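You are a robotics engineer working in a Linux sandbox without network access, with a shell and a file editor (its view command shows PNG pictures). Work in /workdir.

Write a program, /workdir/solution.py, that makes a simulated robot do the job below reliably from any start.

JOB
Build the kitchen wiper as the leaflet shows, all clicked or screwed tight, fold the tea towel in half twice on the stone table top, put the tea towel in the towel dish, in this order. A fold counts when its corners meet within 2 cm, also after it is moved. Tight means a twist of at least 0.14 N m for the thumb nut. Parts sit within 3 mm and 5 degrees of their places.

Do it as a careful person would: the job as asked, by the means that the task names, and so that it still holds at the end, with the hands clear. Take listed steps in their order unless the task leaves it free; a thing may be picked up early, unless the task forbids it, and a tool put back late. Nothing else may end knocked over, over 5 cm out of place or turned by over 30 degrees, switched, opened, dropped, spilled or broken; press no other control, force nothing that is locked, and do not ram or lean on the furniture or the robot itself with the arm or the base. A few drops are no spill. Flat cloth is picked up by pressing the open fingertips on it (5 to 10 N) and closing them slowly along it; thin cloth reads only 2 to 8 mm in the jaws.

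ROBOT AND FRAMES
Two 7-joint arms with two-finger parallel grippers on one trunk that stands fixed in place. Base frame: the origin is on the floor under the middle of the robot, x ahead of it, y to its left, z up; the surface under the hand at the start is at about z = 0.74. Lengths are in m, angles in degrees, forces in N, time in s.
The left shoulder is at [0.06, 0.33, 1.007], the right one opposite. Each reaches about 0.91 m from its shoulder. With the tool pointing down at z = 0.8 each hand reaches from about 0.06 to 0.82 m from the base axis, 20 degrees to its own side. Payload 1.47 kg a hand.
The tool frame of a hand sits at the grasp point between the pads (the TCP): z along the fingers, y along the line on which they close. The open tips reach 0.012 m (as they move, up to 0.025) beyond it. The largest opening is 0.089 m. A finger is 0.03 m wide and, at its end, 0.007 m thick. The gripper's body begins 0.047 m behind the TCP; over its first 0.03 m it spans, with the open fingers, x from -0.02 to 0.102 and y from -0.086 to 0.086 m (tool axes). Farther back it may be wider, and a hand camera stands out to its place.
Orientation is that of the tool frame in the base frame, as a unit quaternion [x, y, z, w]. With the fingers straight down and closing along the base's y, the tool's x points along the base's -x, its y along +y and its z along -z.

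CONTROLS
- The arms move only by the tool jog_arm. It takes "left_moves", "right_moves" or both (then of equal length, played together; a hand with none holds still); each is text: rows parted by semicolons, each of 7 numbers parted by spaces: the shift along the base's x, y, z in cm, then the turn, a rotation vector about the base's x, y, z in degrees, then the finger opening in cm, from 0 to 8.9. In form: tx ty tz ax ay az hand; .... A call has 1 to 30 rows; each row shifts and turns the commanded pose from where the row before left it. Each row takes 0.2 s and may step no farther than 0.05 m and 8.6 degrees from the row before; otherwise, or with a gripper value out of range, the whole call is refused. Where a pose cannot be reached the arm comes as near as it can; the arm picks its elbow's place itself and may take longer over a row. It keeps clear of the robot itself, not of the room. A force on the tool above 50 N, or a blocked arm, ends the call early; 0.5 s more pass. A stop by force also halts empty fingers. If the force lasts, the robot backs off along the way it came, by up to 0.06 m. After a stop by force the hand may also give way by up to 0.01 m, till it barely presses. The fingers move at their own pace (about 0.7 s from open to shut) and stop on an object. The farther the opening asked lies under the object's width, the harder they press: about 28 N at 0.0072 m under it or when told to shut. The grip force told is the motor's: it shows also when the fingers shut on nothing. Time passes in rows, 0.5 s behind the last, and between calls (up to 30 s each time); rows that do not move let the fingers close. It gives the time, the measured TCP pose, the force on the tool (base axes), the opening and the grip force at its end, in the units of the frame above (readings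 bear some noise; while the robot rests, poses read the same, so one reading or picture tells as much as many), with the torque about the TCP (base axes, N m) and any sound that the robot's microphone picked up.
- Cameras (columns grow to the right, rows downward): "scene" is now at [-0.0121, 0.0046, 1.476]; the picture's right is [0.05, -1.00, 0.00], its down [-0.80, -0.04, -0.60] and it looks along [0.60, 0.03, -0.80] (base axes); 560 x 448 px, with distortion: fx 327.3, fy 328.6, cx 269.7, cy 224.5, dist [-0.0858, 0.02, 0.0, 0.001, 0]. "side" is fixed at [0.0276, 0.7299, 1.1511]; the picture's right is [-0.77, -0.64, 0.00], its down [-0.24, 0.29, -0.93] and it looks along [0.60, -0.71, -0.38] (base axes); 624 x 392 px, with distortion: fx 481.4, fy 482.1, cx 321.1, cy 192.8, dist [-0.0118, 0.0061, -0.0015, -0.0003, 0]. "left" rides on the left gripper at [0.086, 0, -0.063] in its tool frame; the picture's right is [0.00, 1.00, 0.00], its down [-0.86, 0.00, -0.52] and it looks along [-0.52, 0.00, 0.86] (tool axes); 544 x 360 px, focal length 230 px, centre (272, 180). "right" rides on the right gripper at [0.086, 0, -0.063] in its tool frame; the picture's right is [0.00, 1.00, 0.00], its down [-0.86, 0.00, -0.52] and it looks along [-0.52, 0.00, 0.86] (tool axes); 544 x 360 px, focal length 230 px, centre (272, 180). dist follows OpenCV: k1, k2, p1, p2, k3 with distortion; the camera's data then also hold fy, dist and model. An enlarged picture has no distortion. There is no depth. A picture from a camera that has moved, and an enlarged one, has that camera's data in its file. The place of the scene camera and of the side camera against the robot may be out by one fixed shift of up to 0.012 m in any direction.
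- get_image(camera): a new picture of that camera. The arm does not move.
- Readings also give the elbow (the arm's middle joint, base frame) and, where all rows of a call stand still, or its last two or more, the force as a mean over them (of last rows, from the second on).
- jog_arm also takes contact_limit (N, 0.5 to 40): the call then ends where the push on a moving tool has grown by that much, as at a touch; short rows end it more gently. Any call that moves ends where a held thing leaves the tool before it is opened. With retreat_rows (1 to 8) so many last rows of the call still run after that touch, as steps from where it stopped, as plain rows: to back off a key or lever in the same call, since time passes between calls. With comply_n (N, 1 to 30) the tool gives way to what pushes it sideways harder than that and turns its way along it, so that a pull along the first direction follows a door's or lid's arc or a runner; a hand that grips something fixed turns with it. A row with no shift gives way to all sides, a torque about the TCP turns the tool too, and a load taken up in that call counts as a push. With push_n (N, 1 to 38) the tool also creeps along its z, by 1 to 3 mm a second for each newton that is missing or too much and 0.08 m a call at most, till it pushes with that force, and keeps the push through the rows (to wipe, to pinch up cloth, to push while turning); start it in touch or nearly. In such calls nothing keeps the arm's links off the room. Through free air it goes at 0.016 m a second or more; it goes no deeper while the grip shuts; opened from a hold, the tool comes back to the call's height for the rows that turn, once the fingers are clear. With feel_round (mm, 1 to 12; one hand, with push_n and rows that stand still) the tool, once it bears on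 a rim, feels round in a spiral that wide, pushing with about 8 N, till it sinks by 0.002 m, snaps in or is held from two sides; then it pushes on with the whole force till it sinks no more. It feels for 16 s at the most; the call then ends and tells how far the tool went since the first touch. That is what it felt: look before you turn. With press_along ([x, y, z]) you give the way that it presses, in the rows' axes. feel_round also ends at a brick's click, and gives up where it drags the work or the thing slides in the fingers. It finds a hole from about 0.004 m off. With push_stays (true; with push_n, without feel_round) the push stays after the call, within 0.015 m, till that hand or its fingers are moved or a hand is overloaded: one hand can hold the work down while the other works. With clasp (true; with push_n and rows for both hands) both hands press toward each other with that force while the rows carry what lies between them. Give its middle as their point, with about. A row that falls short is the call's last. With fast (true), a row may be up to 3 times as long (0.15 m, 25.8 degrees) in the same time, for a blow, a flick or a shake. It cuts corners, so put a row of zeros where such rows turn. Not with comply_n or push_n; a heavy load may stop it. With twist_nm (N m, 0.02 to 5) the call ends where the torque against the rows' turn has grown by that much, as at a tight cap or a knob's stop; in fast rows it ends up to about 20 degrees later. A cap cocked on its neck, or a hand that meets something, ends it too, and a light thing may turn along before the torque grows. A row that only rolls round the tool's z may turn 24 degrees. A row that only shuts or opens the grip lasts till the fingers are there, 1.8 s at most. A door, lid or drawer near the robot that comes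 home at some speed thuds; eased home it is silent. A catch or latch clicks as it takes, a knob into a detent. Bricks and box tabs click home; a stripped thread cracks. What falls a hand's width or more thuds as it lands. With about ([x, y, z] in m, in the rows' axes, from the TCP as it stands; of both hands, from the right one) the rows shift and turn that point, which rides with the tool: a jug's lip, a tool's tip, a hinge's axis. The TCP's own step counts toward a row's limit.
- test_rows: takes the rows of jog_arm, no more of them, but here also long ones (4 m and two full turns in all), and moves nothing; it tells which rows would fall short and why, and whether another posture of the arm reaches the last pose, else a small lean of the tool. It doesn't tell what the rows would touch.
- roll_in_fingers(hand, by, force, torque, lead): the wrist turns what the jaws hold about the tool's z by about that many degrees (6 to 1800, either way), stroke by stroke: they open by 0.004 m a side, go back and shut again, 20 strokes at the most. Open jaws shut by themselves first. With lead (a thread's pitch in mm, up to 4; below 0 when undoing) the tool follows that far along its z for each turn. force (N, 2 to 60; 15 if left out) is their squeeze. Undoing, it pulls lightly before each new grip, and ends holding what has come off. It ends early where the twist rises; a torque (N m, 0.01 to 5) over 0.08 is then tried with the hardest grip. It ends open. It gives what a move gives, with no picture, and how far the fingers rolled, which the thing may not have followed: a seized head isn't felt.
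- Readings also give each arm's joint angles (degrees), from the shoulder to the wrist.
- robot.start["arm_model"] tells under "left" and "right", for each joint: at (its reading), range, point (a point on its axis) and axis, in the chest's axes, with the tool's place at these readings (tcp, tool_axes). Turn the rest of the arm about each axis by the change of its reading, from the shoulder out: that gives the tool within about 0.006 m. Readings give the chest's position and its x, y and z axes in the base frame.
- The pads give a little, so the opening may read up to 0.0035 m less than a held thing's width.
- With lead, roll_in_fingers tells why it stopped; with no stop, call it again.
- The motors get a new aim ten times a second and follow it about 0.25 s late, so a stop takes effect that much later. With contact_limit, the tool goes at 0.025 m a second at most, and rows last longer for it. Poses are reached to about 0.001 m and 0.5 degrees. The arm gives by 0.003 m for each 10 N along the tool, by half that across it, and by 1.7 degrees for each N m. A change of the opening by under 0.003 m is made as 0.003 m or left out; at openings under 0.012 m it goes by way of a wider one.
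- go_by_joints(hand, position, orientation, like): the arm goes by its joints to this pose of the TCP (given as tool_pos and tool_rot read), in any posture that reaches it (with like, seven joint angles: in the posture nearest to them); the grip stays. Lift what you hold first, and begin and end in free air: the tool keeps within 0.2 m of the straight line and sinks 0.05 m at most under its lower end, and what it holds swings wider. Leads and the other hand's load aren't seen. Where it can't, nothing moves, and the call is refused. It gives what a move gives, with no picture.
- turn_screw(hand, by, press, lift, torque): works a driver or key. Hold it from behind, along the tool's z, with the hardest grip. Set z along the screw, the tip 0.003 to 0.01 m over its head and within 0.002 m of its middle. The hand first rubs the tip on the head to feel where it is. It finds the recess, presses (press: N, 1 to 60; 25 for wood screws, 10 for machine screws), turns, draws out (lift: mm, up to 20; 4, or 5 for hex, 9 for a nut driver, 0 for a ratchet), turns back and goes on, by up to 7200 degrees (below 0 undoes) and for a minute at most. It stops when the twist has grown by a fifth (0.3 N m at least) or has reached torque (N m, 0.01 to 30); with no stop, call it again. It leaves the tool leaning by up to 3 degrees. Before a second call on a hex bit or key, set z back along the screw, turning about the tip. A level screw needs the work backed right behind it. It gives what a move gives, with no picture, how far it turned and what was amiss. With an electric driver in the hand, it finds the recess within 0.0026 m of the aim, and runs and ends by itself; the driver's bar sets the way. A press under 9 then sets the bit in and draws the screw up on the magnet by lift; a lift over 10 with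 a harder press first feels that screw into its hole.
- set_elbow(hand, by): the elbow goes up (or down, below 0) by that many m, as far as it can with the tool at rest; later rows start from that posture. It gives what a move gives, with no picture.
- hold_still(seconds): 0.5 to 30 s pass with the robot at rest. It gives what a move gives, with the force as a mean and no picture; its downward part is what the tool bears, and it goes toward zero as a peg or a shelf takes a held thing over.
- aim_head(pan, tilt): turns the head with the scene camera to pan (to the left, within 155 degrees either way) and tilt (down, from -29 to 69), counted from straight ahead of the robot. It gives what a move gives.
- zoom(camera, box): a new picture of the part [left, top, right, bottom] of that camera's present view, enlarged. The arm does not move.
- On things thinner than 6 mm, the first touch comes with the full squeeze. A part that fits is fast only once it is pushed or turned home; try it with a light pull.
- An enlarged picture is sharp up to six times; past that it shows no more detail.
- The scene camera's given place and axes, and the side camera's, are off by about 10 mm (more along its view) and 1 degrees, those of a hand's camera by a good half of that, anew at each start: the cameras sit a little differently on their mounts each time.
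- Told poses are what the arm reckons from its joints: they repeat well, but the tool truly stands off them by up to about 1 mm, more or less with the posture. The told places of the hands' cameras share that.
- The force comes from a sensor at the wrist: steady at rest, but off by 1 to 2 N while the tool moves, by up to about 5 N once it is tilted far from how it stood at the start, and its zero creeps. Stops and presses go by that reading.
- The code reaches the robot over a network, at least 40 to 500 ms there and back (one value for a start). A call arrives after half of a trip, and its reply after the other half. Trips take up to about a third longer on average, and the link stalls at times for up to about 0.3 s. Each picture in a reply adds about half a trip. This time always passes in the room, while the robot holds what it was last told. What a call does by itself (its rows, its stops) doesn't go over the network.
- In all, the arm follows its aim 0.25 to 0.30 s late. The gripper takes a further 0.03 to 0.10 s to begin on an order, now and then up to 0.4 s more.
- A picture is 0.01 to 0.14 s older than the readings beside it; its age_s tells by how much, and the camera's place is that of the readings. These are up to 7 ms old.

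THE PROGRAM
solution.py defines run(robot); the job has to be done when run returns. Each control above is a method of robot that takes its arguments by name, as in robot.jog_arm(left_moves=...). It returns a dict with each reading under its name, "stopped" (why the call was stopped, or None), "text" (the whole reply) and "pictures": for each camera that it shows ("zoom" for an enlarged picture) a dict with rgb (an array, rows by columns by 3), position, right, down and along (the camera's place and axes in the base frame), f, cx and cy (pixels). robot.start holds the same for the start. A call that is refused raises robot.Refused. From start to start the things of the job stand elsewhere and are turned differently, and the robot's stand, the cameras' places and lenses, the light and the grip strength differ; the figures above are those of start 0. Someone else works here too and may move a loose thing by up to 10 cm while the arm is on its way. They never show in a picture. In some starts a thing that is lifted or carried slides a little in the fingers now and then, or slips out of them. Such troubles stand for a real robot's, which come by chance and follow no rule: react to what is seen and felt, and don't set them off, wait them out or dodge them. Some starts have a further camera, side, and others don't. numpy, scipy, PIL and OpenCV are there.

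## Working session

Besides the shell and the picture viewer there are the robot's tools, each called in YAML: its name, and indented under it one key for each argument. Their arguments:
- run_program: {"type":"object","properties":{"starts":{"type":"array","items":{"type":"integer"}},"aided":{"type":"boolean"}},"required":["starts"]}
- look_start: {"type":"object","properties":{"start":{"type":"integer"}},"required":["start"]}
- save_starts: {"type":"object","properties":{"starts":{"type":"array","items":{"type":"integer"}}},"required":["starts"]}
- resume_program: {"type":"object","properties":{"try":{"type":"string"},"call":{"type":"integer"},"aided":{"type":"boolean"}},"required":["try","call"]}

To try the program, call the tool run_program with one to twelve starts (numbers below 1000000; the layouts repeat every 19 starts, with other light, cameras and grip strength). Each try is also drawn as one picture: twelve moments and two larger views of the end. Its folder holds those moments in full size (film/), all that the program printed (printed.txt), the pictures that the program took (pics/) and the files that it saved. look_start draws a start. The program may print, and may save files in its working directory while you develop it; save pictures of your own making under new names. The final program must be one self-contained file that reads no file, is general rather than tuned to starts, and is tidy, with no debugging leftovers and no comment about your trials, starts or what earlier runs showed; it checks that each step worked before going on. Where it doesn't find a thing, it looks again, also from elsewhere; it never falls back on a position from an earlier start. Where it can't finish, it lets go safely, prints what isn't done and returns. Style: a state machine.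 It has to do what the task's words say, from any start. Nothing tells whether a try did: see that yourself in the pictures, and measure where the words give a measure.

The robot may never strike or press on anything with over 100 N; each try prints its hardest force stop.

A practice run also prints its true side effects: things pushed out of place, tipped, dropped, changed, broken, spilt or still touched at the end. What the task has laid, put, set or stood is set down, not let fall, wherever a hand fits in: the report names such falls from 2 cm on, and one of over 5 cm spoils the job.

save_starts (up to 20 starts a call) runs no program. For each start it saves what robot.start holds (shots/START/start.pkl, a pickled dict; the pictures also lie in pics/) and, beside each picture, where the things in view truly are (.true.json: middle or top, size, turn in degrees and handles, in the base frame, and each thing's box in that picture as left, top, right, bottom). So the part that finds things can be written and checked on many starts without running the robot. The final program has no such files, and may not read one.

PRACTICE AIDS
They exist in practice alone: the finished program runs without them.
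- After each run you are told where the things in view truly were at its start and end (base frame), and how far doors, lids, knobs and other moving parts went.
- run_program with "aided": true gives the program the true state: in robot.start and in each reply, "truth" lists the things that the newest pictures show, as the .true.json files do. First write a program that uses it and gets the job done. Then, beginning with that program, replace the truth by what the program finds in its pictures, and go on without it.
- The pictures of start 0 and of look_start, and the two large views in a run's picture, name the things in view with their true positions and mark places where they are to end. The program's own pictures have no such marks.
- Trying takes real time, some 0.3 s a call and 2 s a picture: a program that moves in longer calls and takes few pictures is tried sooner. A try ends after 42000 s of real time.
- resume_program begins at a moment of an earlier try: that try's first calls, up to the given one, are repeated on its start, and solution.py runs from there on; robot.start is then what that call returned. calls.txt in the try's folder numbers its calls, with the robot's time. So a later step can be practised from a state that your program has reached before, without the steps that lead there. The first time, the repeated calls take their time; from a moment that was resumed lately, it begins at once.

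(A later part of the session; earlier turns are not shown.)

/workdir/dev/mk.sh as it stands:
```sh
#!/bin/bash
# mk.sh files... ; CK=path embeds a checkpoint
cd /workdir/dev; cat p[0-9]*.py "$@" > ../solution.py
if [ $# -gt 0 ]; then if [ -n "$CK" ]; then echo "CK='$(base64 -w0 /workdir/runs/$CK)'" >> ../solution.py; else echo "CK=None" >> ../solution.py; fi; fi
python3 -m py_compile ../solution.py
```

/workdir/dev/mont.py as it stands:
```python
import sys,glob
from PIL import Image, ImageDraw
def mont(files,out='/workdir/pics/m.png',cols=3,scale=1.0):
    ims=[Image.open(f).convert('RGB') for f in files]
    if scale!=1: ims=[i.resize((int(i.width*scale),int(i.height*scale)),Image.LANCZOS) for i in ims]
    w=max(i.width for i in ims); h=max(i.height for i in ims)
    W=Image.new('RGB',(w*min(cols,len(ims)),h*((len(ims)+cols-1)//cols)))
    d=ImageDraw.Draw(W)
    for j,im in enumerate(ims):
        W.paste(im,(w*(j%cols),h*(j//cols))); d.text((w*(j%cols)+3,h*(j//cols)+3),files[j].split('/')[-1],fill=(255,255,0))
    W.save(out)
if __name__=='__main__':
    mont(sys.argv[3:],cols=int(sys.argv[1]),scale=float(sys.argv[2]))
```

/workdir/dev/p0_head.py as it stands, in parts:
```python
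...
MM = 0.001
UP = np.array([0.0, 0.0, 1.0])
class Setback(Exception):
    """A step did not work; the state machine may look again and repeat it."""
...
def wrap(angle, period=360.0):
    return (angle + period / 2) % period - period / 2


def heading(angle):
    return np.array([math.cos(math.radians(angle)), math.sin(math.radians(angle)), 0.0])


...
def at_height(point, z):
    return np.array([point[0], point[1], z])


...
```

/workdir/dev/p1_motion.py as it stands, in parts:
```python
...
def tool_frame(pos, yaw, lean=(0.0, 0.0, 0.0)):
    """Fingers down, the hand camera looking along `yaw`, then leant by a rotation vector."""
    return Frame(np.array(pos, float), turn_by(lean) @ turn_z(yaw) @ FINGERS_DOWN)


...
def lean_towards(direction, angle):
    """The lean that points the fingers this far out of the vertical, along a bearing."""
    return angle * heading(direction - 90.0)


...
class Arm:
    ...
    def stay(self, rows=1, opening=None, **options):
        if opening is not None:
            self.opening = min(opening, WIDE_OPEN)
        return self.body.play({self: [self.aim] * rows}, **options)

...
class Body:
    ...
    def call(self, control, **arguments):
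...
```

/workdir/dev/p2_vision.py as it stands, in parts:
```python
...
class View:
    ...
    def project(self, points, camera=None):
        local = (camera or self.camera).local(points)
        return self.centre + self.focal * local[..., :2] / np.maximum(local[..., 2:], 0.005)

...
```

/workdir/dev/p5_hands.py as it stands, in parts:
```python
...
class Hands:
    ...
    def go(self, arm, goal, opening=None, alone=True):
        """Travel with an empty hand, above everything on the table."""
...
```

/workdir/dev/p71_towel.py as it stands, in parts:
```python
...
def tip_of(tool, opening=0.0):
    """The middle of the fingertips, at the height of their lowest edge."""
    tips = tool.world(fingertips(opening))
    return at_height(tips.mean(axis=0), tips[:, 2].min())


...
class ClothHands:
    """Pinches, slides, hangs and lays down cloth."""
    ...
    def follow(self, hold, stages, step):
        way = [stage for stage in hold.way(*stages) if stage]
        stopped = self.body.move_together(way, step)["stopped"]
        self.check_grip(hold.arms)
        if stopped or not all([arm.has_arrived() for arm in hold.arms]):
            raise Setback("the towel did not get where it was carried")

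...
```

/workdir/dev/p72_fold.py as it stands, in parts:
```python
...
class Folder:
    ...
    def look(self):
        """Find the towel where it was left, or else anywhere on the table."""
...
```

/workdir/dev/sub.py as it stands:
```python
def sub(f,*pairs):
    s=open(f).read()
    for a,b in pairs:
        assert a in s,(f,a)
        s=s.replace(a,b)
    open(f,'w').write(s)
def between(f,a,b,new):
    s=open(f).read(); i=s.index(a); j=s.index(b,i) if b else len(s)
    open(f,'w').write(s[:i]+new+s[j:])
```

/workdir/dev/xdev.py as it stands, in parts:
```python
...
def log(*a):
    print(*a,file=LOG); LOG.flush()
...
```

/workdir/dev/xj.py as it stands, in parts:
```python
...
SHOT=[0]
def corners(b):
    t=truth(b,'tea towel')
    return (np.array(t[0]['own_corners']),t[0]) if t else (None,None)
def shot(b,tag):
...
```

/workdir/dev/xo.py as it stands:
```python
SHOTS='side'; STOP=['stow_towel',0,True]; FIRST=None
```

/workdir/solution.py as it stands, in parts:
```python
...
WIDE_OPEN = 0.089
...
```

View /workdir/pics/m.png

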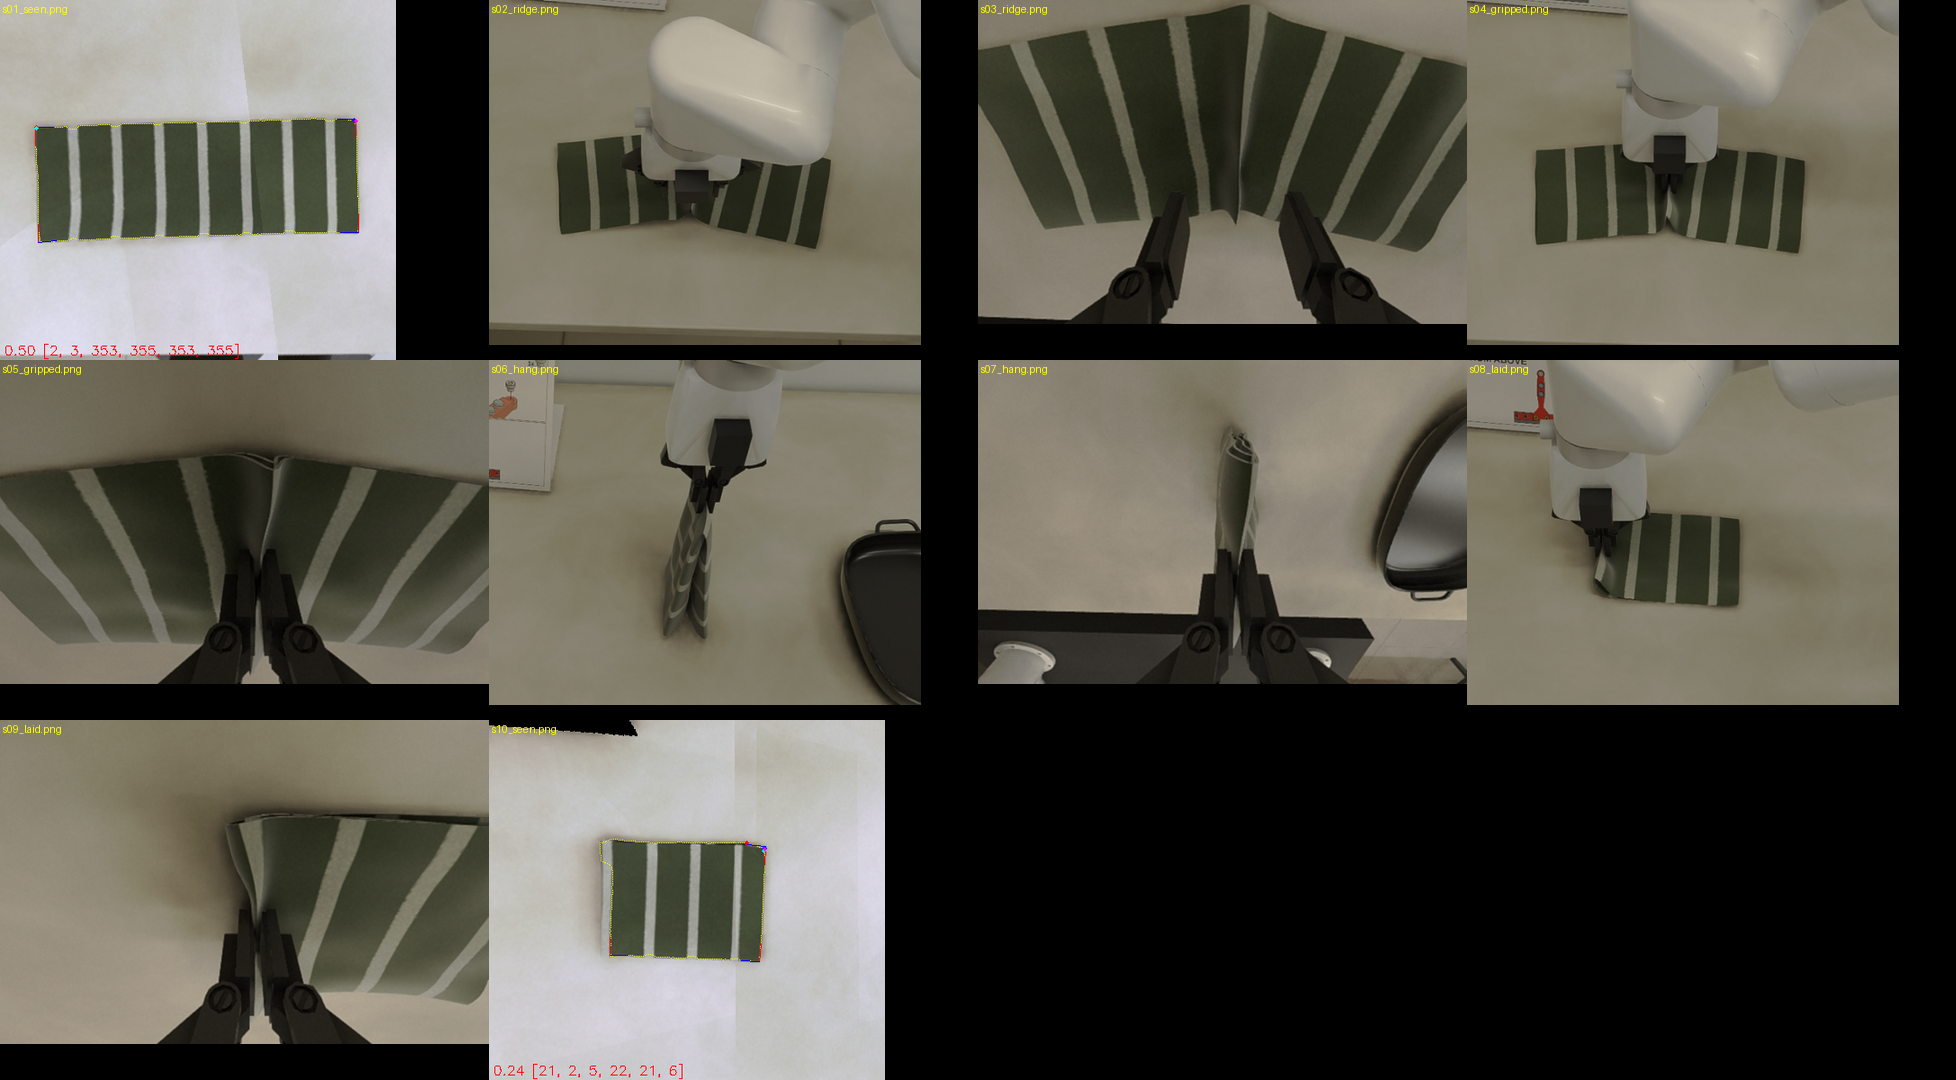

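```bash
cd /workdir/dev && cat > xl.py <<'E'
def gaps(b,tag):
    b.call('get_image',camera='scene'); c,t=corners(b); tip=tip_of(b.right.pose)
    D=max(np.linalg.norm(p-q) for p in c for q in c)
    log('LAY',tag,'max %.0f'%(D*1000),'ahead',((c-tip)@heading(COURSE[0])*1000).round(),'side',((c-tip)@heading(COURSE[0]+90)*1000).round(),'z',((c[:,2]-0.74)*1000).round(),b.right.width)
COURSE=[0]
VAR=[('A',1,[(195,150,0)]),('B',1,[(70,20,0),(200,150,0)]),('C',1,[(110,30,0),(230,150,0)]),('D',1,[(50,20,0),(200,150,0)]),
     ('E',1,[(70,20,0),(135,85,0),(200,150,30)]),('F',1,[(70,20,30),(200,150,30)]),('Br',-1,[(70,20,0),(200,150,0)]),('Ar',-1,[(195,150,0)]),('Cr',-1,[(110,30,0),(230,150,0)]),('A',1,[(195,150,0)]),('B',1,[(70,20,0),(200,150,0)])]
def exp(self,lay):
    hold=lay.hold; b=self.body; self.follow(hold,lay.lift,0.025); top=0.747+0.150
    for name,sg,pts in VAR:
        COURSE[0]=course=lay.course+(0 if sg>0 else 180); a=heading(course); o=np.array([0.5,-0.03,top])-0.11*a
        st=lambda x,d,t:np.array([*(o+x*MM*a-d*MM*UP),lay.line,0,t*np.sign(wrap(lay.line-course))])
        now=tip_of(b.right.aim); self.follow(hold,[np.array([*at_height(now,top+0.02),lay.line,0,0]),st(0,-15,0)],0.025); b.right.stay(5)
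        gaps(b,name+' hang')
        self.follow(hold,[st(0,-15,0),st(0,-2,0)]+[st(*p) for p in pts],0.012); gaps(b,name+' laid')
        if name in('B','E'): shot(b,name)
    raise Setback('end')
ClothHands.hang_and_lay=exp
E
sed -i "s/; views(self.body,'[a-z]*')//" p71_towel.py p72_fold.py; CK=051_start6/ck0742.pkl ./mk.sh xdev.py xj.py xl.py xo.py
```

```text
(no output)
```

resume_program:
  try: "051_start6"
  call: 742
  aided: true

```text
start 6: the program ran to its end; ended at 1345 s after 94 calls; force stops 0; side effects: green towel is still touched; picture: runs/055_start6/film.png
truly, at the start (base frame, m): wiper head middle [0.381, 0.098, 0.757], turned 94.0 degrees; rubber strip middle [0.311, 0.15, 0.746], turned -90.0 degrees; clamp bar middle [0.536, 0.048, 0.744], turned 89.0 degrees; wiper handle middle [0.462, 0.379, 0.754], turned -92.0 degrees; black button middle [0.578, 0.269, 0.745], turned -177.0 degrees; black button middle [0.315, 0.471, 0.745], turned 37.0 degrees; black button middle [0.312, 0.308, 0.745], turned 93.0 degrees; black button middle [0.659, 0.348, 0.745], turned -73.0 degrees; thumb nut middle [0.661, 0.491, 0.746], turned 47.0 degrees; thumb nut middle [0.298, 0.386, 0.746], turned -62.0 degrees; grip pad middle [0.251, 0.221, 0.745], turned -22.0 degrees; grip pad middle [0.521, 0.232, 0.745], turned 87.0 degrees; hanging eyelet middle [0.622, 0.299, 0.749], turned 33.0 degrees; tea towel middle [0.495, -0.135, 0.755], its own corners [[0.447, -0.034, 0.741], [0.415, -0.105, 0.741], [0.559, -0.286, 0.741], [0.616, -0.106, 0.741]], 41% lying open; stone table top top [0.59, 0.0, 0.74], turned -90.0 degrees; towel dish top [0.483, -0.445, 0.744], turned -84.0 degrees
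truly, at the end (base frame, m): wiper head middle [0.377, 0.402, 0.757], turned 179.0 degrees; rubber strip middle [0.377, 0.398, 0.753], turned -1.0 degrees; clamp bar middle [0.377, 0.402, 0.755], turned 179.0 degrees; wiper handle middle [0.378, 0.495, 0.755], turned 0.0 degrees; black button middle [0.445, 0.4, 0.765], turned -128.0 degrees; black button middle [0.485, 0.399, 0.765], turned 45.0 degrees; black button middle [0.309, 0.403, 0.765], turned 159.0 degrees; black button middle [0.269, 0.404, 0.765], turned -45.0 degrees; thumb nut middle [0.401, 0.401, 0.77], turned 77.0 degrees; thumb nut middle [0.353, 0.402, 0.77], turned -17.0 degrees; grip pad middle [0.379, 0.539, 0.769], turned 68.0 degrees; grip pad middle [0.378, 0.503, 0.769], turned 156.0 degrees; hanging eyelet middle [0.379, 0.587, 0.756], turned 102.0 degrees; tea towel middle [0.499, -0.011, 0.746], its own corners [[0.563, -0.05, 0.741], [0.544, -0.099, 0.741], [0.555, -0.1, 0.744], [0.552, -0.102, 0.746]], 24% lying open; stone table top top [0.59, 0.0, 0.74], turned -90.0 degrees; towel dish top [0.483, -0.445, 0.744], turned -84.0 degrees
end
DONE
```

```bash
cd /workdir/dev && grep -e ^LAY -e SETBACK ../runs/055_start6/log.txt | cut -c1-160
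```

```text
LAY A hang max 21 ahead [ 8.  2. -6. -8.] side [-61. -46. -50. -48.] z [14.  5.  5.  9.] 0.0035
LAY A laid max 60 ahead [-104. -155. -163. -163.] side [-60. -49. -52. -50.] z [1. 1. 3. 5.] 0.0035
LAY B hang max 28 ahead [ 10.  -3.  -9. -11.] side [-63. -45. -50. -47.] z [16.  3.  5.  8.] 0.0035
LAY B laid max 54 ahead [-112. -161. -166. -165.] side [-57. -44. -49. -47.] z [1. 1. 3. 5.] 0.0043
LAY C hang max 28 ahead [ 12.  -3.  -7. -11.] side [-62. -44. -51. -48.] z [15.  2.  4.  7.] 0.0035
LAY C laid max 52 ahead [-114. -161. -164. -164.] side [-59. -45. -51. -49.] z [1. 1. 4. 5.] 0.0043
LAY D hang max 31 ahead [ 13.   4. -10. -13.] side [-62. -42. -50. -48.] z [14.  1.  4.  7.] 0.0035
LAY D laid max 55 ahead [-111. -161. -165. -165.] side [-59. -43. -49. -48.] z [1. 1. 4. 6.] 0.0043
LAY E hang max 31 ahead [ 10.  -7. -13. -15.] side [-62. -43. -49. -47.] z [14.  1.  4.  6.] 0.0035
LAY E laid max 52 ahead [-115. -165. -166. -164.] side [-60. -44. -50. -49.] z [1. 1. 5. 6.] 0.0041
LAY F hang max 26 ahead [  6.  -8. -14. -16.] side [-61. -43. -50. -49.] z [15.  2.  5.  8.] 0.0035
LAY F laid max 52 ahead [-115. -164. -166. -163.] side [-60. -48. -52. -52.] z [1. 1. 5. 6.] 0.0035
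LAY Br hang max 27 ahead [-16.  -1.   6.   8.] side [63. 46. 51. 51.] z [15.  1.  4.  8.] 0.0035
LAY Br laid max 19 ahead [-155. -161. -151. -143.] side [59. 47. 49. 51.] z [8. 1. 1. 1.] 0.0035
LAY Ar hang max 33 ahead [-28.  -9.  -2.   1.] side [65. 44. 56. 51.] z [18.  4.  8.  8.] 0.0035
LAY Ar laid max 21 ahead [-160. -163. -148. -143.] side [52. 42. 53. 51.] z [9. 1. 2. 1.] 0.0035
LAY Cr hang max 37 ahead [-24.  -4.   4.   9.] side [66. 44. 57. 51.] z [18.  5.  9. 10.] 0.0035
LAY Cr laid max 24 ahead [-158. -163. -151. -141.] side [60. 44. 52. 54.] z [8. 1. 1. 1.] 0.0035
LAY A hang max 35 ahead [ 15.  -2. -12. -16.] side [-67. -43. -57. -51.] z [16.  4.  8.  9.] 0.0035
LAY A laid max 60 ahead [-103. -158. -158. -161.] side [-60. -39. -53. -45.] z [1. 1. 4. 7.] 0.0035
LAY B hang max 36 ahead [ 23.  -0.  -8. -11.] side [-62. -41. -53. -51.] z [16.  4.  8.  8.] 0.0035
LAY B laid max 53 ahead [-112. -160. -162. -164.] side [-60. -40. -51. -48.] z [1. 1. 4. 6.] 0.0041
SETBACK end
```

```bash
cd /workdir/dev && grep -e CORNERS -e uneven ../runs/055_start6/log.txt | cut -c1-160; grep -n "" ../runs/055_start6/log.txt | sed -n 16,42p | cut -c1-170; python3 mont.py 3 1.2 ../runs/055_start6/s0[2-7]*.png
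```

```text
  uneven 0.27 [1.1868 0.3923 0.7711]
CORNERS ridge [[468, 171, 4], [467, 171, 3], [466, -169, 2], [465, -171, 4]] tip [386.  -0.  37.] 0.0505
CORNERS gripped [[471, 165, 4], [470, 165, 3], [472, -162, 2], [471, -163, 4]] tip [427.   1.   5.] 0.0035
CORNERS B [[561, -50, 1], [550, -99, 1], [555, -104, 3], [553, -103, 5]] tip [501.  60.  11.] 0.0043
CORNERS E [[562, -54, 1], [548, -104, 1], [554, -105, 5], [553, -103, 6]] tip [499.  59.   7.] 0.0041
CORNERS B [[563, -50, 1], [544, -99, 1], [555, -100, 4], [552, -102, 6]] tip [500.  60.  11.] 0.0041
CORNERS setback [[563, -50, 1], [544, -99, 1], [555, -100, 4], [552, -102, 6]] tip [500.  60.  11.] 0.0041
16:STATE fold_crosswise 12 
17:  lay [0.514 0.06  0.747] 92 182 tried 0
18:754 t1185.8 jog_ r 13  [ 0.3791 -0.0004  0.8109] y-178.3 l12.1 F [ 0.3 -0.2  0.6] Tz 0.03 g 0.05 0.0 
19:755 zoom right [95, 45, 489, 306]
20:  hover 0.001
21:756 t1187.1 jog_ r 1  [0.3797 0.0001 0.7809] y-178.4 l11.9 F [0.  0.  0.7] Tz 0.03 g 0.05 0.1 
22:757 t1188.1 jog_ r 2  [ 0.3796 -0.0003  0.781 ] y-178.4 l11.9 F [-0.1 -0.2  0.7] Tz 0.03 g 0.05 0.1 
23:758 t1189.7 jog_ r 4 {'contact_limit': 3} [ 0.3808 -0.0009  0.7675] y-178.4 l11.9 F [0.1 0.  2.1] Tz 0.03 g 0.05 0.1 stopped in row 4 (right hand): TOUCH
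24:759 t1191.0 jog_ r 3 {'push_n': 10} [ 0.3808 -0.0004  0.7671] y-178.4 l12.1 F [-0.3 -0.8  9.8] Tz 0.03 g 0.0505 2.0 
25:  uneven 0.27 [1.1868 0.3923 0.7711]
26:760 t1198.9 jog_ r 11 {'push_n': 10} [ 0.3812 -0.0002  0.7692] y-178.4 l11.9 F [-0.7 -0.9 10. ] Tz 0.03 g 0.0057 5.9 
27:761 t1199.7 jog_ r 1  [ 0.3798 -0.0019  0.7704] y-178.4 l11.8 F [0.1 0.1 0.7] Tz 0.02 g 0.0051 5.6 
28:762 t1200.6 jog_ r 1  [ 0.3806 -0.0003  0.7763] y-178.4 l12.3 F [ 0.1 -0.1  0.7] Tz 0.02 g 0.0051 5.0 
29:763 t1201.9 jog_ r 1  [ 0.3812 -0.      0.7753] y-178.3 l12.2 F [ 0.2 -0.2  0.6] Tz 0.04 g 0.0505 0.1 
30:764 t1202.8 jog_ r 1  [ 0.3807 -0.0006  0.8046] y-178.3 l12.2 F [ 0.  -0.1  0.7] Tz 0.03 g 0.0505 0.0 
31:765 get_image scene None
32:CORNERS ridge [[468, 171, 4], [467, 171, 3], [466, -169, 2], [465, -171, 4]] tip [386.  -0.  37.] 0.0505
33:766 zoom scene [190, 152, 354, 283]
34:767 t1204.4 jog_ r 2  [0.4269 0.0012 0.7943] y-178.1 l0.3 F [0.  0.1 0.8] Tz 0.01 g 0.0505 0.1 
35:768 t1206.7 jog_ r 8 {'contact_limit': 1} [0.4268 0.0004 0.7654] y-178.1 l0.3 F [ 0.3 -0.3  1.5] Tz 0.01 g 0.0505 0.2 stopped in row 8 (right hand): TOUCH
36:769 t1207.6 jog_ r 1  [ 0.4268 -0.0001  0.7693] y-178.1 l0.3 F [ 0.1 -0.1  0.6] Tz 0.01 g 0.0505 0.1 
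37:770 t1208.8 jog_ r 1  [0.427  0.001  0.7694] y-178.1 l0.3 F [ 0.2 -0.2  1. ] Tz 0.02 g 0.0035 28.1 
38:771 get_image scene None
39:CORNERS gripped [[471, 165, 4], [470, 165, 3], [472, -162, 2], [471, -163, 4]] tip [427.   1.   5.] 0.0035
40:772 zoom scene [192, 150, 351, 277]
41:773 t1212.9 jog_ r 14  [ 0.5201 -0.1357  0.9382] y-178.5 l0.3 F [0.2 0.  0.5] Tz 0.03 g 0.0035 28.0 
42:774 t1213.9 jog_ r 2  [ 0.5034 -0.1398  0.9369] y-178.5 l0.3 F [ 0.5 -0.2  0.4] Tz 0.02 g 0.0035 27.9 
```

View /workdir/pics/m.png

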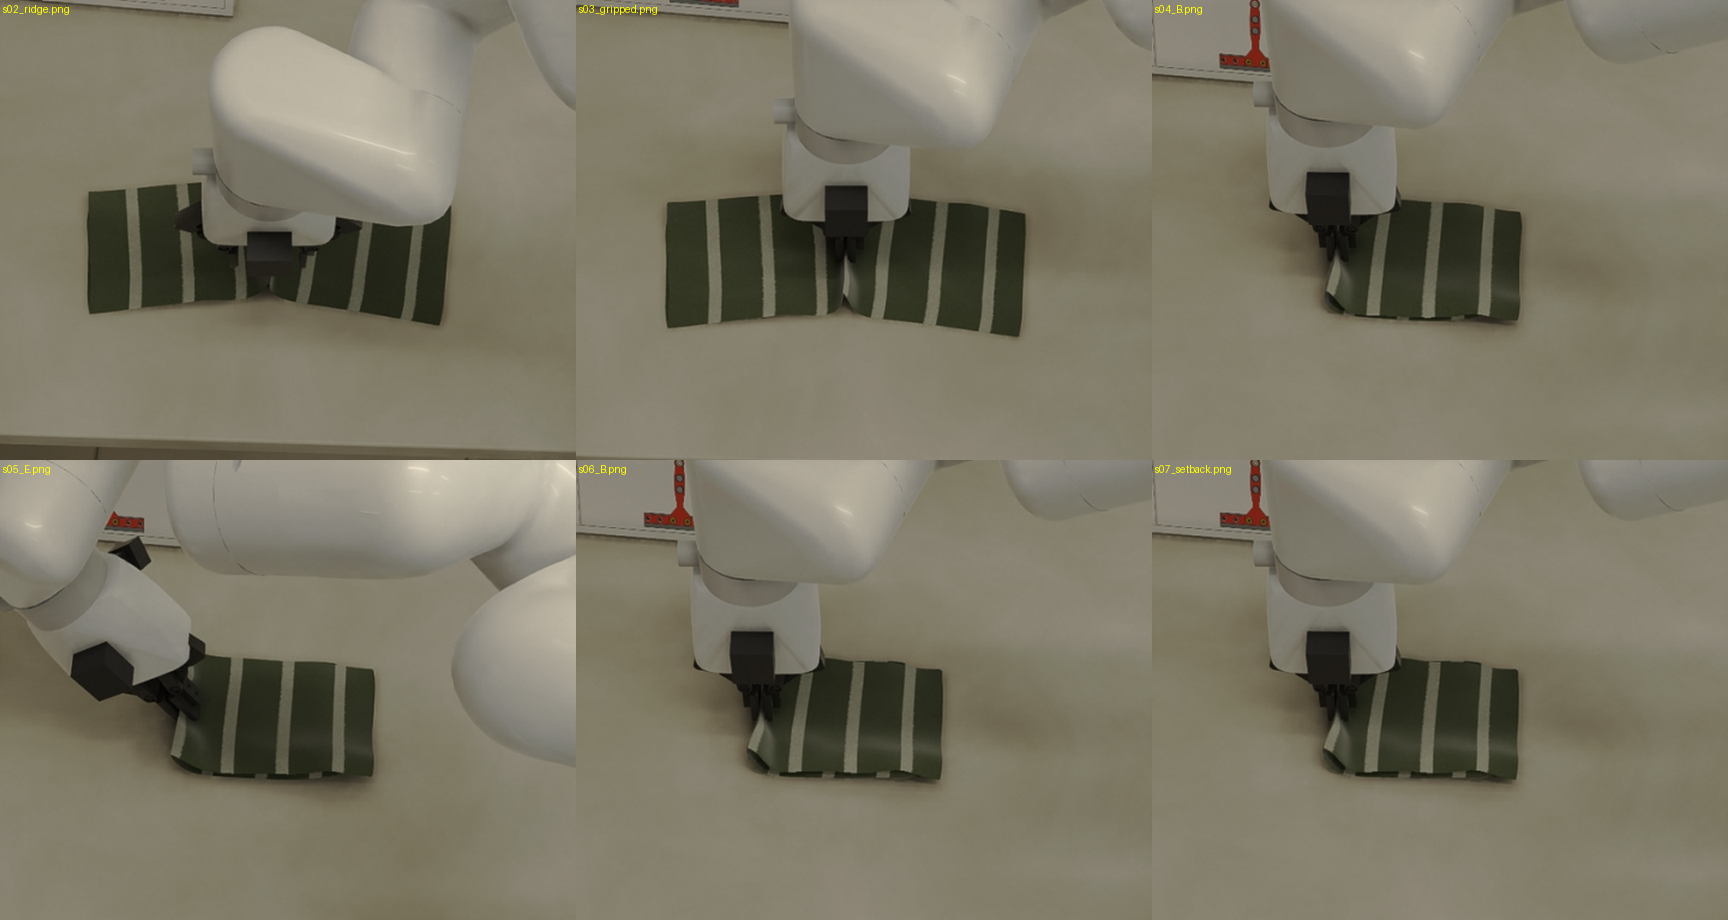

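```bash
cd /workdir/dev && python3 - <<'E'
from sub import *
between('xl.py','VAR=','ClothHands.hang','''A=[(238,7,0)]; B=[(90,160,0),(243,7,0)]; C=[(120,150,0),(263,7,0)]; D=[(70,160,0),(223,7,0)]; E=[(90,160,0),(165,85,0),(243,7,30)]; F=[(90,160,30),(243,7,30)]
VAR=[('A',1,A),('B',1,B),('C',1,C),('D',1,D),('E',1,E),('F',1,F),('Br',-1,B),('Ar',-1,A),('Er',-1,E),('A',1,A),('B',1,B)]
def exp(self,lay):
    hold=lay.hold; b=self.body; l=lay.lift; l[1][2]=l[2][2]=0.96; self.follow(hold,l,0.025)
    for name,sg,pts in VAR:
        COURSE[0]=course=lay.course+(0 if sg>0 else 180); a=heading(course); o=np.array([0.5,-0.05,0.74])-0.12*a
        st=lambda x,d,t:np.array([*(o+x*MM*a+d*MM*UP),lay.line,0,t*np.sign(wrap(lay.line-course))])
        now=tip_of(b.right.aim); self.follow(hold,[np.array([*at_height(now,0.96),lay.line,0,0]),st(0,220,0)],0.025); b.right.stay(5)
        gaps(b,name+' hang')
        if name=='A': shot(b,name+'hang')
        self.follow(hold,[st(0,200,0)]+[st(*p) for p in pts],0.012); gaps(b,name+' laid')
        if name in('B',): shot(b,name)
    raise Setback('end')
''')
E
CK=051_start6/ck0742.pkl ./mk.sh xdev.py xj.py xl.py xo.py
```

```text
(no output)
```

resume_program:
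  try: "051_start6"
  call: 742
  aided: true

```text
start 6: the program ran to its end; ended at 1368 s after 106 calls; force stops 0; side effects: green towel is still touched; picture: runs/056_start6/film.png
truly, at the start (base frame, m): wiper head middle [0.381, 0.098, 0.757], turned 94.0 degrees; rubber strip middle [0.311, 0.15, 0.746], turned -90.0 degrees; clamp bar middle [0.536, 0.048, 0.744], turned 89.0 degrees; wiper handle middle [0.462, 0.379, 0.754], turned -92.0 degrees; black button middle [0.578, 0.269, 0.745], turned -177.0 degrees; black button middle [0.315, 0.471, 0.745], turned 37.0 degrees; black button middle [0.312, 0.308, 0.745], turned 93.0 degrees; black button middle [0.659, 0.348, 0.745], turned -73.0 degrees; thumb nut middle [0.661, 0.491, 0.746], turned 47.0 degrees; thumb nut middle [0.298, 0.386, 0.746], turned -62.0 degrees; grip pad middle [0.251, 0.221, 0.745], turned -22.0 degrees; grip pad middle [0.521, 0.232, 0.745], turned 87.0 degrees; hanging eyelet middle [0.622, 0.299, 0.749], turned 33.0 degrees; tea towel middle [0.495, -0.135, 0.755], its own corners [[0.447, -0.034, 0.741], [0.415, -0.105, 0.741], [0.559, -0.286, 0.741], [0.616, -0.106, 0.741]], 41% lying open; stone table top top [0.59, 0.0, 0.74], turned -90.0 degrees; towel dish top [0.483, -0.445, 0.744], turned -84.0 degrees
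truly, at the end (base frame, m): wiper head middle [0.377, 0.402, 0.757], turned 179.0 degrees; rubber strip middle [0.377, 0.398, 0.753], turned -1.0 degrees; clamp bar middle [0.377, 0.402, 0.755], turned 179.0 degrees; wiper handle middle [0.378, 0.495, 0.755], turned 0.0 degrees; black button middle [0.445, 0.4, 0.765], turned -128.0 degrees; black button middle [0.485, 0.399, 0.765], turned 45.0 degrees; black button middle [0.309, 0.403, 0.765], turned 159.0 degrees; black button middle [0.269, 0.404, 0.765], turned -45.0 degrees; thumb nut middle [0.401, 0.401, 0.77], turned 77.0 degrees; thumb nut middle [0.353, 0.402, 0.77], turned -17.0 degrees; grip pad middle [0.379, 0.539, 0.769], turned 68.0 degrees; grip pad middle [0.378, 0.503, 0.769], turned 156.0 degrees; hanging eyelet middle [0.379, 0.587, 0.756], turned 102.0 degrees; tea towel middle [0.494, 0.002, 0.744], its own corners [[0.555, -0.061, 0.741], [0.548, -0.086, 0.741], [0.55, -0.089, 0.744], [0.546, -0.087, 0.752]], 24% lying open; stone table top top [0.59, 0.0, 0.74], turned -90.0 degrees; towel dish top [0.483, -0.445, 0.744], turned -84.0 degrees
end
DONE
```

```bash
cd /workdir/dev && grep -e ^LAY -e SETBACK ../runs/056_start6/log.txt | cut -c1-160;  python3 mont.py 3 1.2 ../runs/056_start6/s0[4-6]*.png
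```

```text
LAY A hang max 21 ahead [  7.  -2. -10. -12.] side [-54. -43. -45. -44.] z [58. 52. 53. 56.] 0.0035
LAY A laid max 24 ahead [-144. -163. -166. -166.] side [-54. -45. -47. -45.] z [2. 1. 6. 7.] 0.0043
LAY B hang max 20 ahead [  6.   1. -10. -13.] side [-52. -48. -49. -45.] z [57. 51. 53. 55.] 0.0035
LAY B laid max 33 ahead [-134. -160. -164. -165.] side [-54. -48. -46. -44.] z [1. 1. 5. 6.] 0.0035
LAY C hang max 18 ahead [  7.   0.  -9. -11.] side [-50. -48. -48. -46.] z [58. 51. 53. 55.] 0.0035
LAY C laid max 28 ahead [-139. -160. -165. -165.] side [-53. -47. -45. -44.] z [2. 1. 5. 7.] 0.0041
LAY D hang max 20 ahead [  8.   1.  -8. -11.] side [-49. -47. -47. -45.] z [58. 51. 53. 55.] 0.0035
LAY D laid max 28 ahead [-139. -159. -164. -166.] side [-49. -49. -46. -44.] z [1. 1. 6. 6.] 0.0041
LAY E hang max 18 ahead [  6.   0.  -8. -11.] side [-49. -51. -47. -46.] z [58. 52. 52. 54.] 0.0035
LAY E laid max 28 ahead [-141. -164. -167. -165.] side [-53. -50. -44. -44.] z [1. 1. 6. 7.] 0.0041
LAY F hang max 17 ahead [  1.  -6. -13. -15.] side [-50. -50. -45. -46.] z [59. 52. 52. 55.] 0.0035
LAY F laid max 20 ahead [-151. -162. -168. -166.] side [-51. -54. -45. -46.] z [1. 1. 6. 8.] 0.0041
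LAY Br hang max 16 ahead [-5. -0.  8.  9.] side [54. 53. 48. 50.] z [58. 51. 50. 55.] 0.0035
LAY Br laid max 50 ahead [-157. -159. -154. -109.] side [49. 51. 43. 47.] z [5. 3. 1. 1.] 0.0035
LAY Ar hang max 27 ahead [-15.  -6.   2.  10.] side [57. 47. 51. 48.] z [59. 50. 52. 58.] 0.0035
LAY Ar laid max 51 ahead [-160. -160. -154. -109.] side [51. 50. 47. 49.] z [4. 3. 1. 1.] 0.0035
LAY Er hang max 29 ahead [-15.  -6.   1.  11.] side [59. 47. 53. 47.] z [62. 53. 54. 60.] 0.0035
LAY Er laid max 49 ahead [-163. -166. -161. -116.] side [51. 48. 49. 50.] z [3. 2. 1. 1.] 0.0035
LAY A hang max 26 ahead [  6.  -2.  -8. -16.] side [-59. -46. -53. -48.] z [62. 52. 54. 61.] 0.0035
LAY A laid max 25 ahead [-138. -158. -160. -155.] side [-56. -45. -50. -44.] z [ 1.  1.  6. 16.] 0.0035
LAY B hang max 24 ahead [  3.  -6. -13. -20.] side [-53. -46. -49. -47.] z [59. 52. 53. 60.] 0.0035
LAY B laid max 30 ahead [-134. -159. -162. -160.] side [-54. -47. -48. -44.] z [ 1.  1.  4. 12.] 0.0035
SETBACK end
```

View /workdir/pics/m.png

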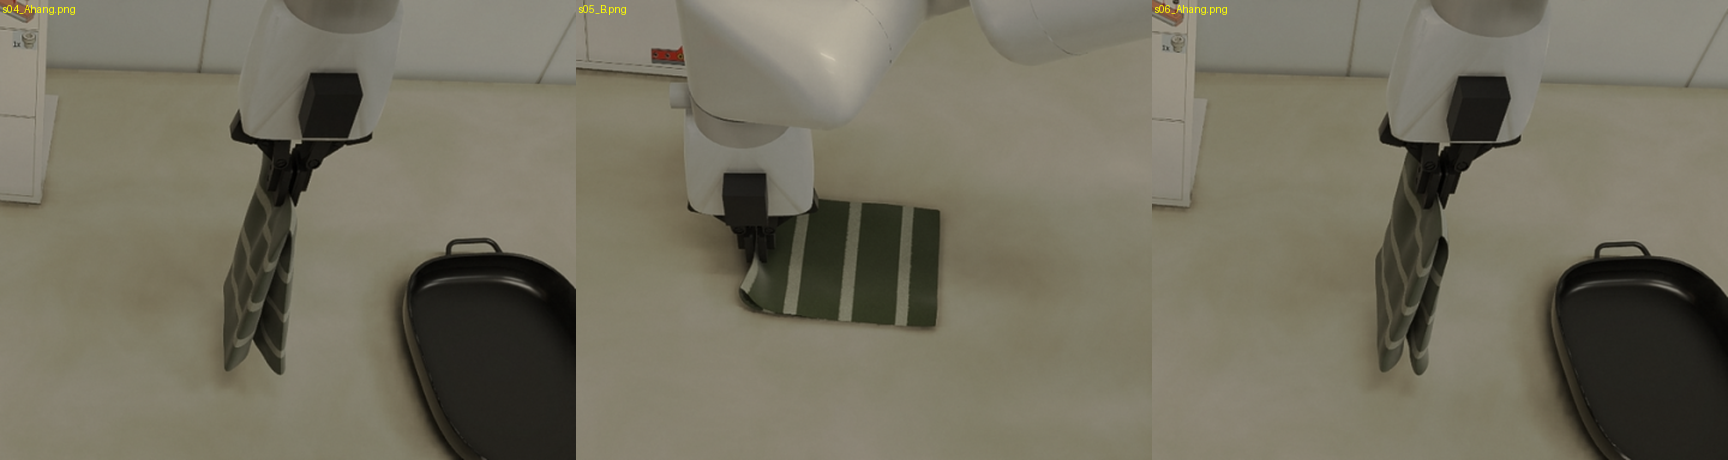

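```bash
cd /workdir/dev && python3 - <<'E'
from sub import *
between('xl.py','A=[','ClothHands.hang','''def watch(b,tag,pts):
    SHOT[0]+=1; v=HANDS[0].eyes[b.left].look(np.array(pts),0.01); im=np.clip(v.colour*190,0,255).astype(np.uint8)
    b.call('get_image',camera='scene'); c,t=corners(b)
    for i,q in enumerate(v.project(c)): cv2.circle(im,tuple(q.round().astype(int).tolist()),2,[(255,0,0),(0,255,255),(0,0,255),(255,0,255)][i],-1)
    cv2.imwrite('s%02d_%s.png'%(SHOT[0],tag),cv2.resize(im,(544,360),interpolation=cv2.INTER_AREA)[::-1,::-1,::-1])
HANDS=[0]
B=[(60,173,0),(90,160,0),(110,140,0),(150,100,0),(243,7,0)]
VAR=[('B',1,B),('Br',-1,B)]
def exp(self,lay):
    hold=lay.hold; b=self.body; l=lay.lift; l[1][2]=l[2][2]=0.96; self.follow(hold,l,0.025); HANDS[0]=self.hands; line=lay.line+88
    self.follow(hold,[l[2],np.array([0.45,-0.08,0.96,line,0,0])],0.025)
    self.hands.go(b.left,tool_frame([0.5,0.15,0.82],-90,lean_towards(-90,40)),WIDE_OPEN,alone=False)
    for name,sg,pts in VAR:
        COURSE[0]=course=lay.course+88+(0 if sg>0 else 180); a=heading(course); o=np.array([0.5,-0.08,0.74])-0.12*a
        st=lambda x,d,t:np.array([*(o+x*MM*a+d*MM*UP),line,0,t*np.sign(wrap(line-course))])
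        now=tip_of(b.right.aim); self.follow(hold,[np.array([*at_height(now,0.96),line,0,0]),st(0,220,0)],0.025); b.right.stay(5)
        for p in [(0,195,0)]+pts:
            self.follow(hold,[st(*p)],0.012); m=o+[0,0.05,0]; far=p[1]<50
            watch(b,name+str(p[1]),[m+0.02*a*(1 if far else -3),m+(0.26 if far else 0.14)*a+0.04*UP,m+(0.02 if far else 0.1)*UP+0.06*a])
        gaps(b,name)
    raise Setback('end')
''')
E
echo "SHOTS=False; STOP=['stow_towel',0,True]; FIRST=None" > xo.py; CK=051_start6/ck0742.pkl ./mk.sh xdev.py xj.py xl.py xo.py
```

```text
(no output)
```

resume_program:
  try: "051_start6"
  call: 742
  aided: true

```text
start 6: the program ran to its end; ended at 1258 s after 71 calls; force stops 0; side effects: green towel is still touched; picture: runs/057_start6/film.png
truly, at the start (base frame, m): wiper head middle [0.381, 0.098, 0.757], turned 94.0 degrees; rubber strip middle [0.311, 0.15, 0.746], turned -90.0 degrees; clamp bar middle [0.536, 0.048, 0.744], turned 89.0 degrees; wiper handle middle [0.462, 0.379, 0.754], turned -92.0 degrees; black button middle [0.578, 0.269, 0.745], turned -177.0 degrees; black button middle [0.315, 0.471, 0.745], turned 37.0 degrees; black button middle [0.312, 0.308, 0.745], turned 93.0 degrees; black button middle [0.659, 0.348, 0.745], turned -73.0 degrees; thumb nut middle [0.661, 0.491, 0.746], turned 47.0 degrees; thumb nut middle [0.298, 0.386, 0.746], turned -62.0 degrees; grip pad middle [0.251, 0.221, 0.745], turned -22.0 degrees; grip pad middle [0.521, 0.232, 0.745], turned 87.0 degrees; hanging eyelet middle [0.622, 0.299, 0.749], turned 33.0 degrees; tea towel middle [0.495, -0.135, 0.755], its own corners [[0.447, -0.034, 0.741], [0.415, -0.105, 0.741], [0.559, -0.286, 0.741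], [0.616, -0.106, 0.741]], 41% lying open; stone table top top [0.59, 0.0, 0.74], turned -90.0 degrees; towel dish top [0.483, -0.445, 0.744], turned -84.0 degrees
truly, at the end (base frame, m): wiper head middle [0.377, 0.402, 0.757], turned 179.0 degrees; rubber strip middle [0.377, 0.398, 0.753], turned -1.0 degrees; clamp bar middle [0.377, 0.402, 0.755], turned 179.0 degrees; wiper handle middle [0.378, 0.495, 0.755], turned 0.0 degrees; black button middle [0.445, 0.4, 0.765], turned -128.0 degrees; black button middle [0.485, 0.399, 0.765], turned 45.0 degrees; black button middle [0.309, 0.403, 0.765], turned 159.0 degrees; black button middle [0.269, 0.404, 0.765], turned -45.0 degrees; thumb nut middle [0.401, 0.401, 0.77], turned 77.0 degrees; thumb nut middle [0.353, 0.402, 0.77], turned -17.0 degrees; grip pad middle [0.379, 0.539, 0.769], turned 68.0 degrees; grip pad middle [0.378, 0.503, 0.769], turned 156.0 degrees; hanging eyelet middle [0.379, 0.587, 0.756], turned 102.0 degrees; tea towel middle [0.554, -0.08, 0.745], its own corners [[0.462, -0.022, 0.744], [0.46, -0.023, 0.742], [0.473, -0.028, 0.741], [0.486, -0.023, 0.741]], 26% lying open; stone table top top [0.59, 0.0, 0.74], turned -90.0 degrees; towel dish top [0.483, -0.445, 0.744], turned -84.0 degrees
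end
DONE
```

```bash
cd /workdir/dev && grep -e ^LAY -e SETBACK ../runs/057_start6/log.txt | cut -c1-160;  python3 mont.py 4 0.85 ../runs/057_start6/s*_B*.png
```

```text
LAY B max 21 ahead [-147. -163. -165. -165.] side [-51. -45. -44. -42.] z [1. 1. 6. 7.] 0.0043
LAY Br max 26 ahead [-162. -164. -151. -138.] side [55. 54. 49. 54.] z [4. 2. 1. 1.] 0.0043
SETBACK end
```

View /workdir/pics/m.png

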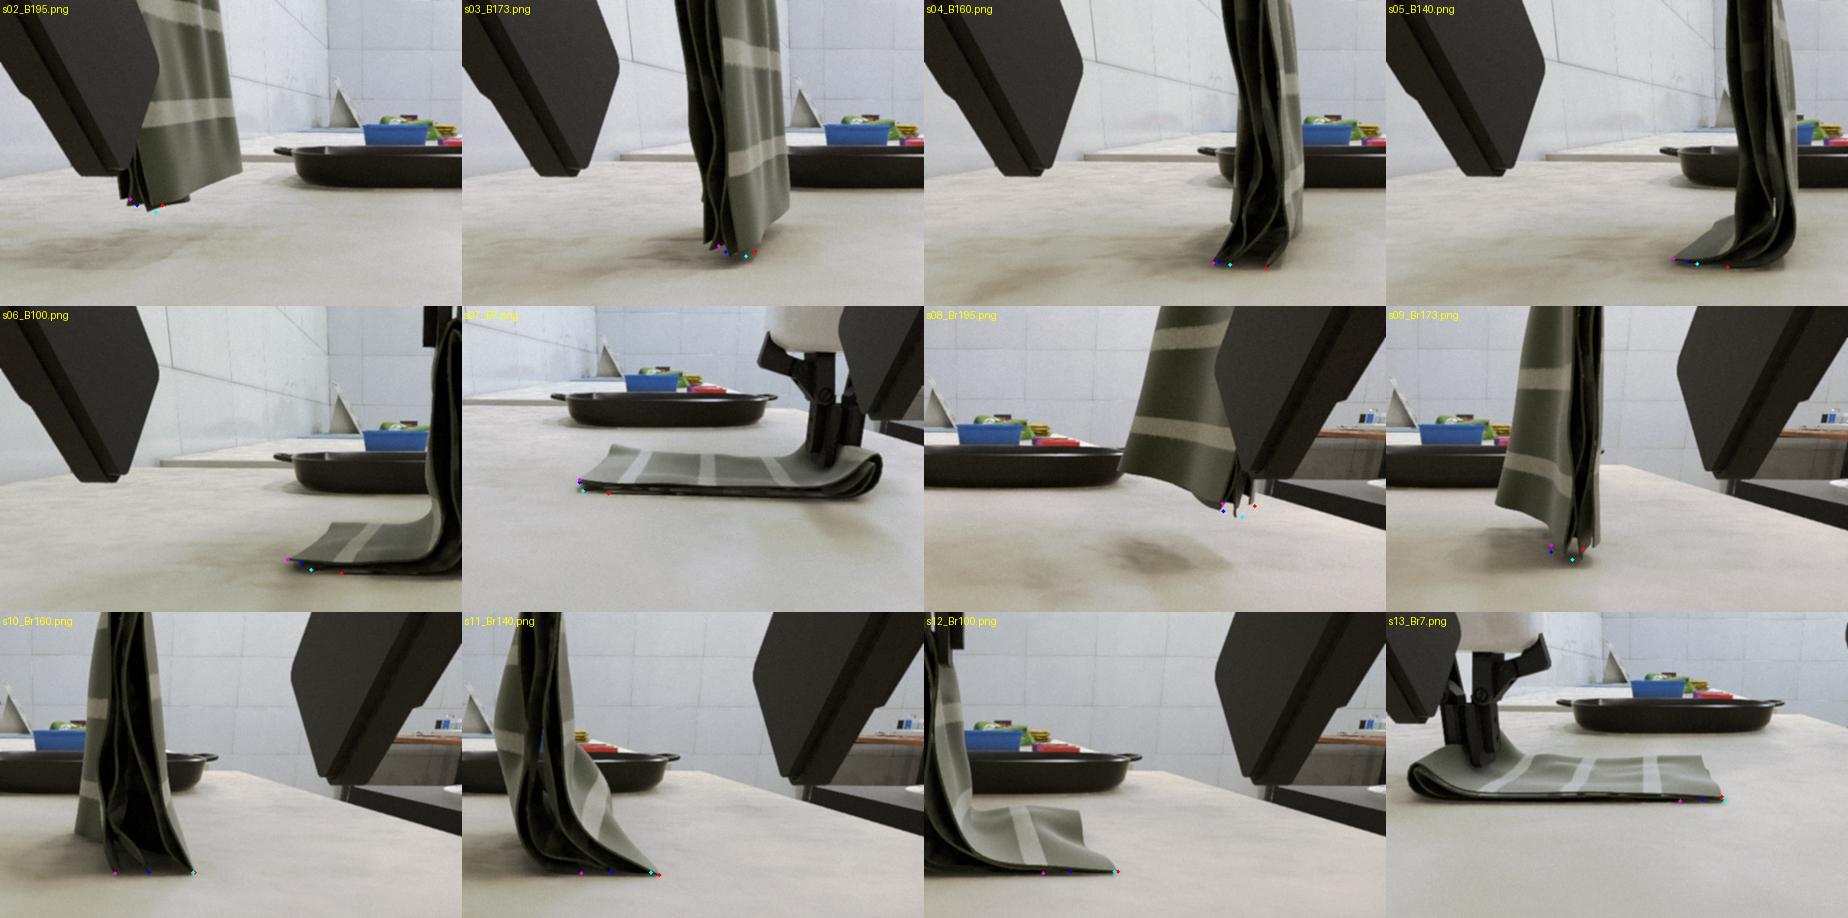

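```bash
cd /workdir/dev && python3 - <<'E'
from sub import *
between('xl.py','HANDS=[0]','ClothHands.hang','''HANDS=[0]
def V(h,t): return [(60,173,0),(60+173-h,h,t)],[(60+173-h+d,h,t) for d in (20,40,70,110)]
VAR=[('h10',1,V(10,0)),('h30',1,V(30,0)),('h70',1,V(70,0)),('h10r',-1,V(10,0)),('h30r',-1,V(30,0)),('h120r',-1,V(120,0))]
def exp(self,lay):
    hold=lay.hold; b=self.body; l=lay.lift; l[1][2]=l[2][2]=0.96; self.follow(hold,l,0.025); HANDS[0]=self.hands; line=lay.line
    for name,sg,(pts,drags) in VAR:
        COURSE[0]=course=lay.course+(0 if sg>0 else 180); a=heading(course); o=np.array([0.5,-0.04,0.74])-0.19*a
        st=lambda x,d,t:np.array([*(o+x*MM*a+d*MM*UP),line,0,t*np.sign(wrap(line-course))])
        now=tip_of(b.right.aim); self.follow(hold,[np.array([*at_height(now,0.96),line,0,0]),st(0,220,0)],0.025); b.right.stay(5)
        self.follow(hold,[st(*p) for p in [(0,195,0)]+pts],0.012); gaps(b,name+' 0')
        for p in drags:
            self.follow(hold,[st(*p)],0.012); gaps(b,name+' %d'%(p[0]-pts[-1][0]))
        if p[1]>10: self.follow(hold,[st(p[0]+p[1]-7,7,0)],0.012); gaps(b,name+' down')
    raise Setback('end')
''')
E
CK=051_start6/ck0742.pkl ./mk.sh xdev.py xj.py xl.py xo.py
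```

```text
(no output)
```

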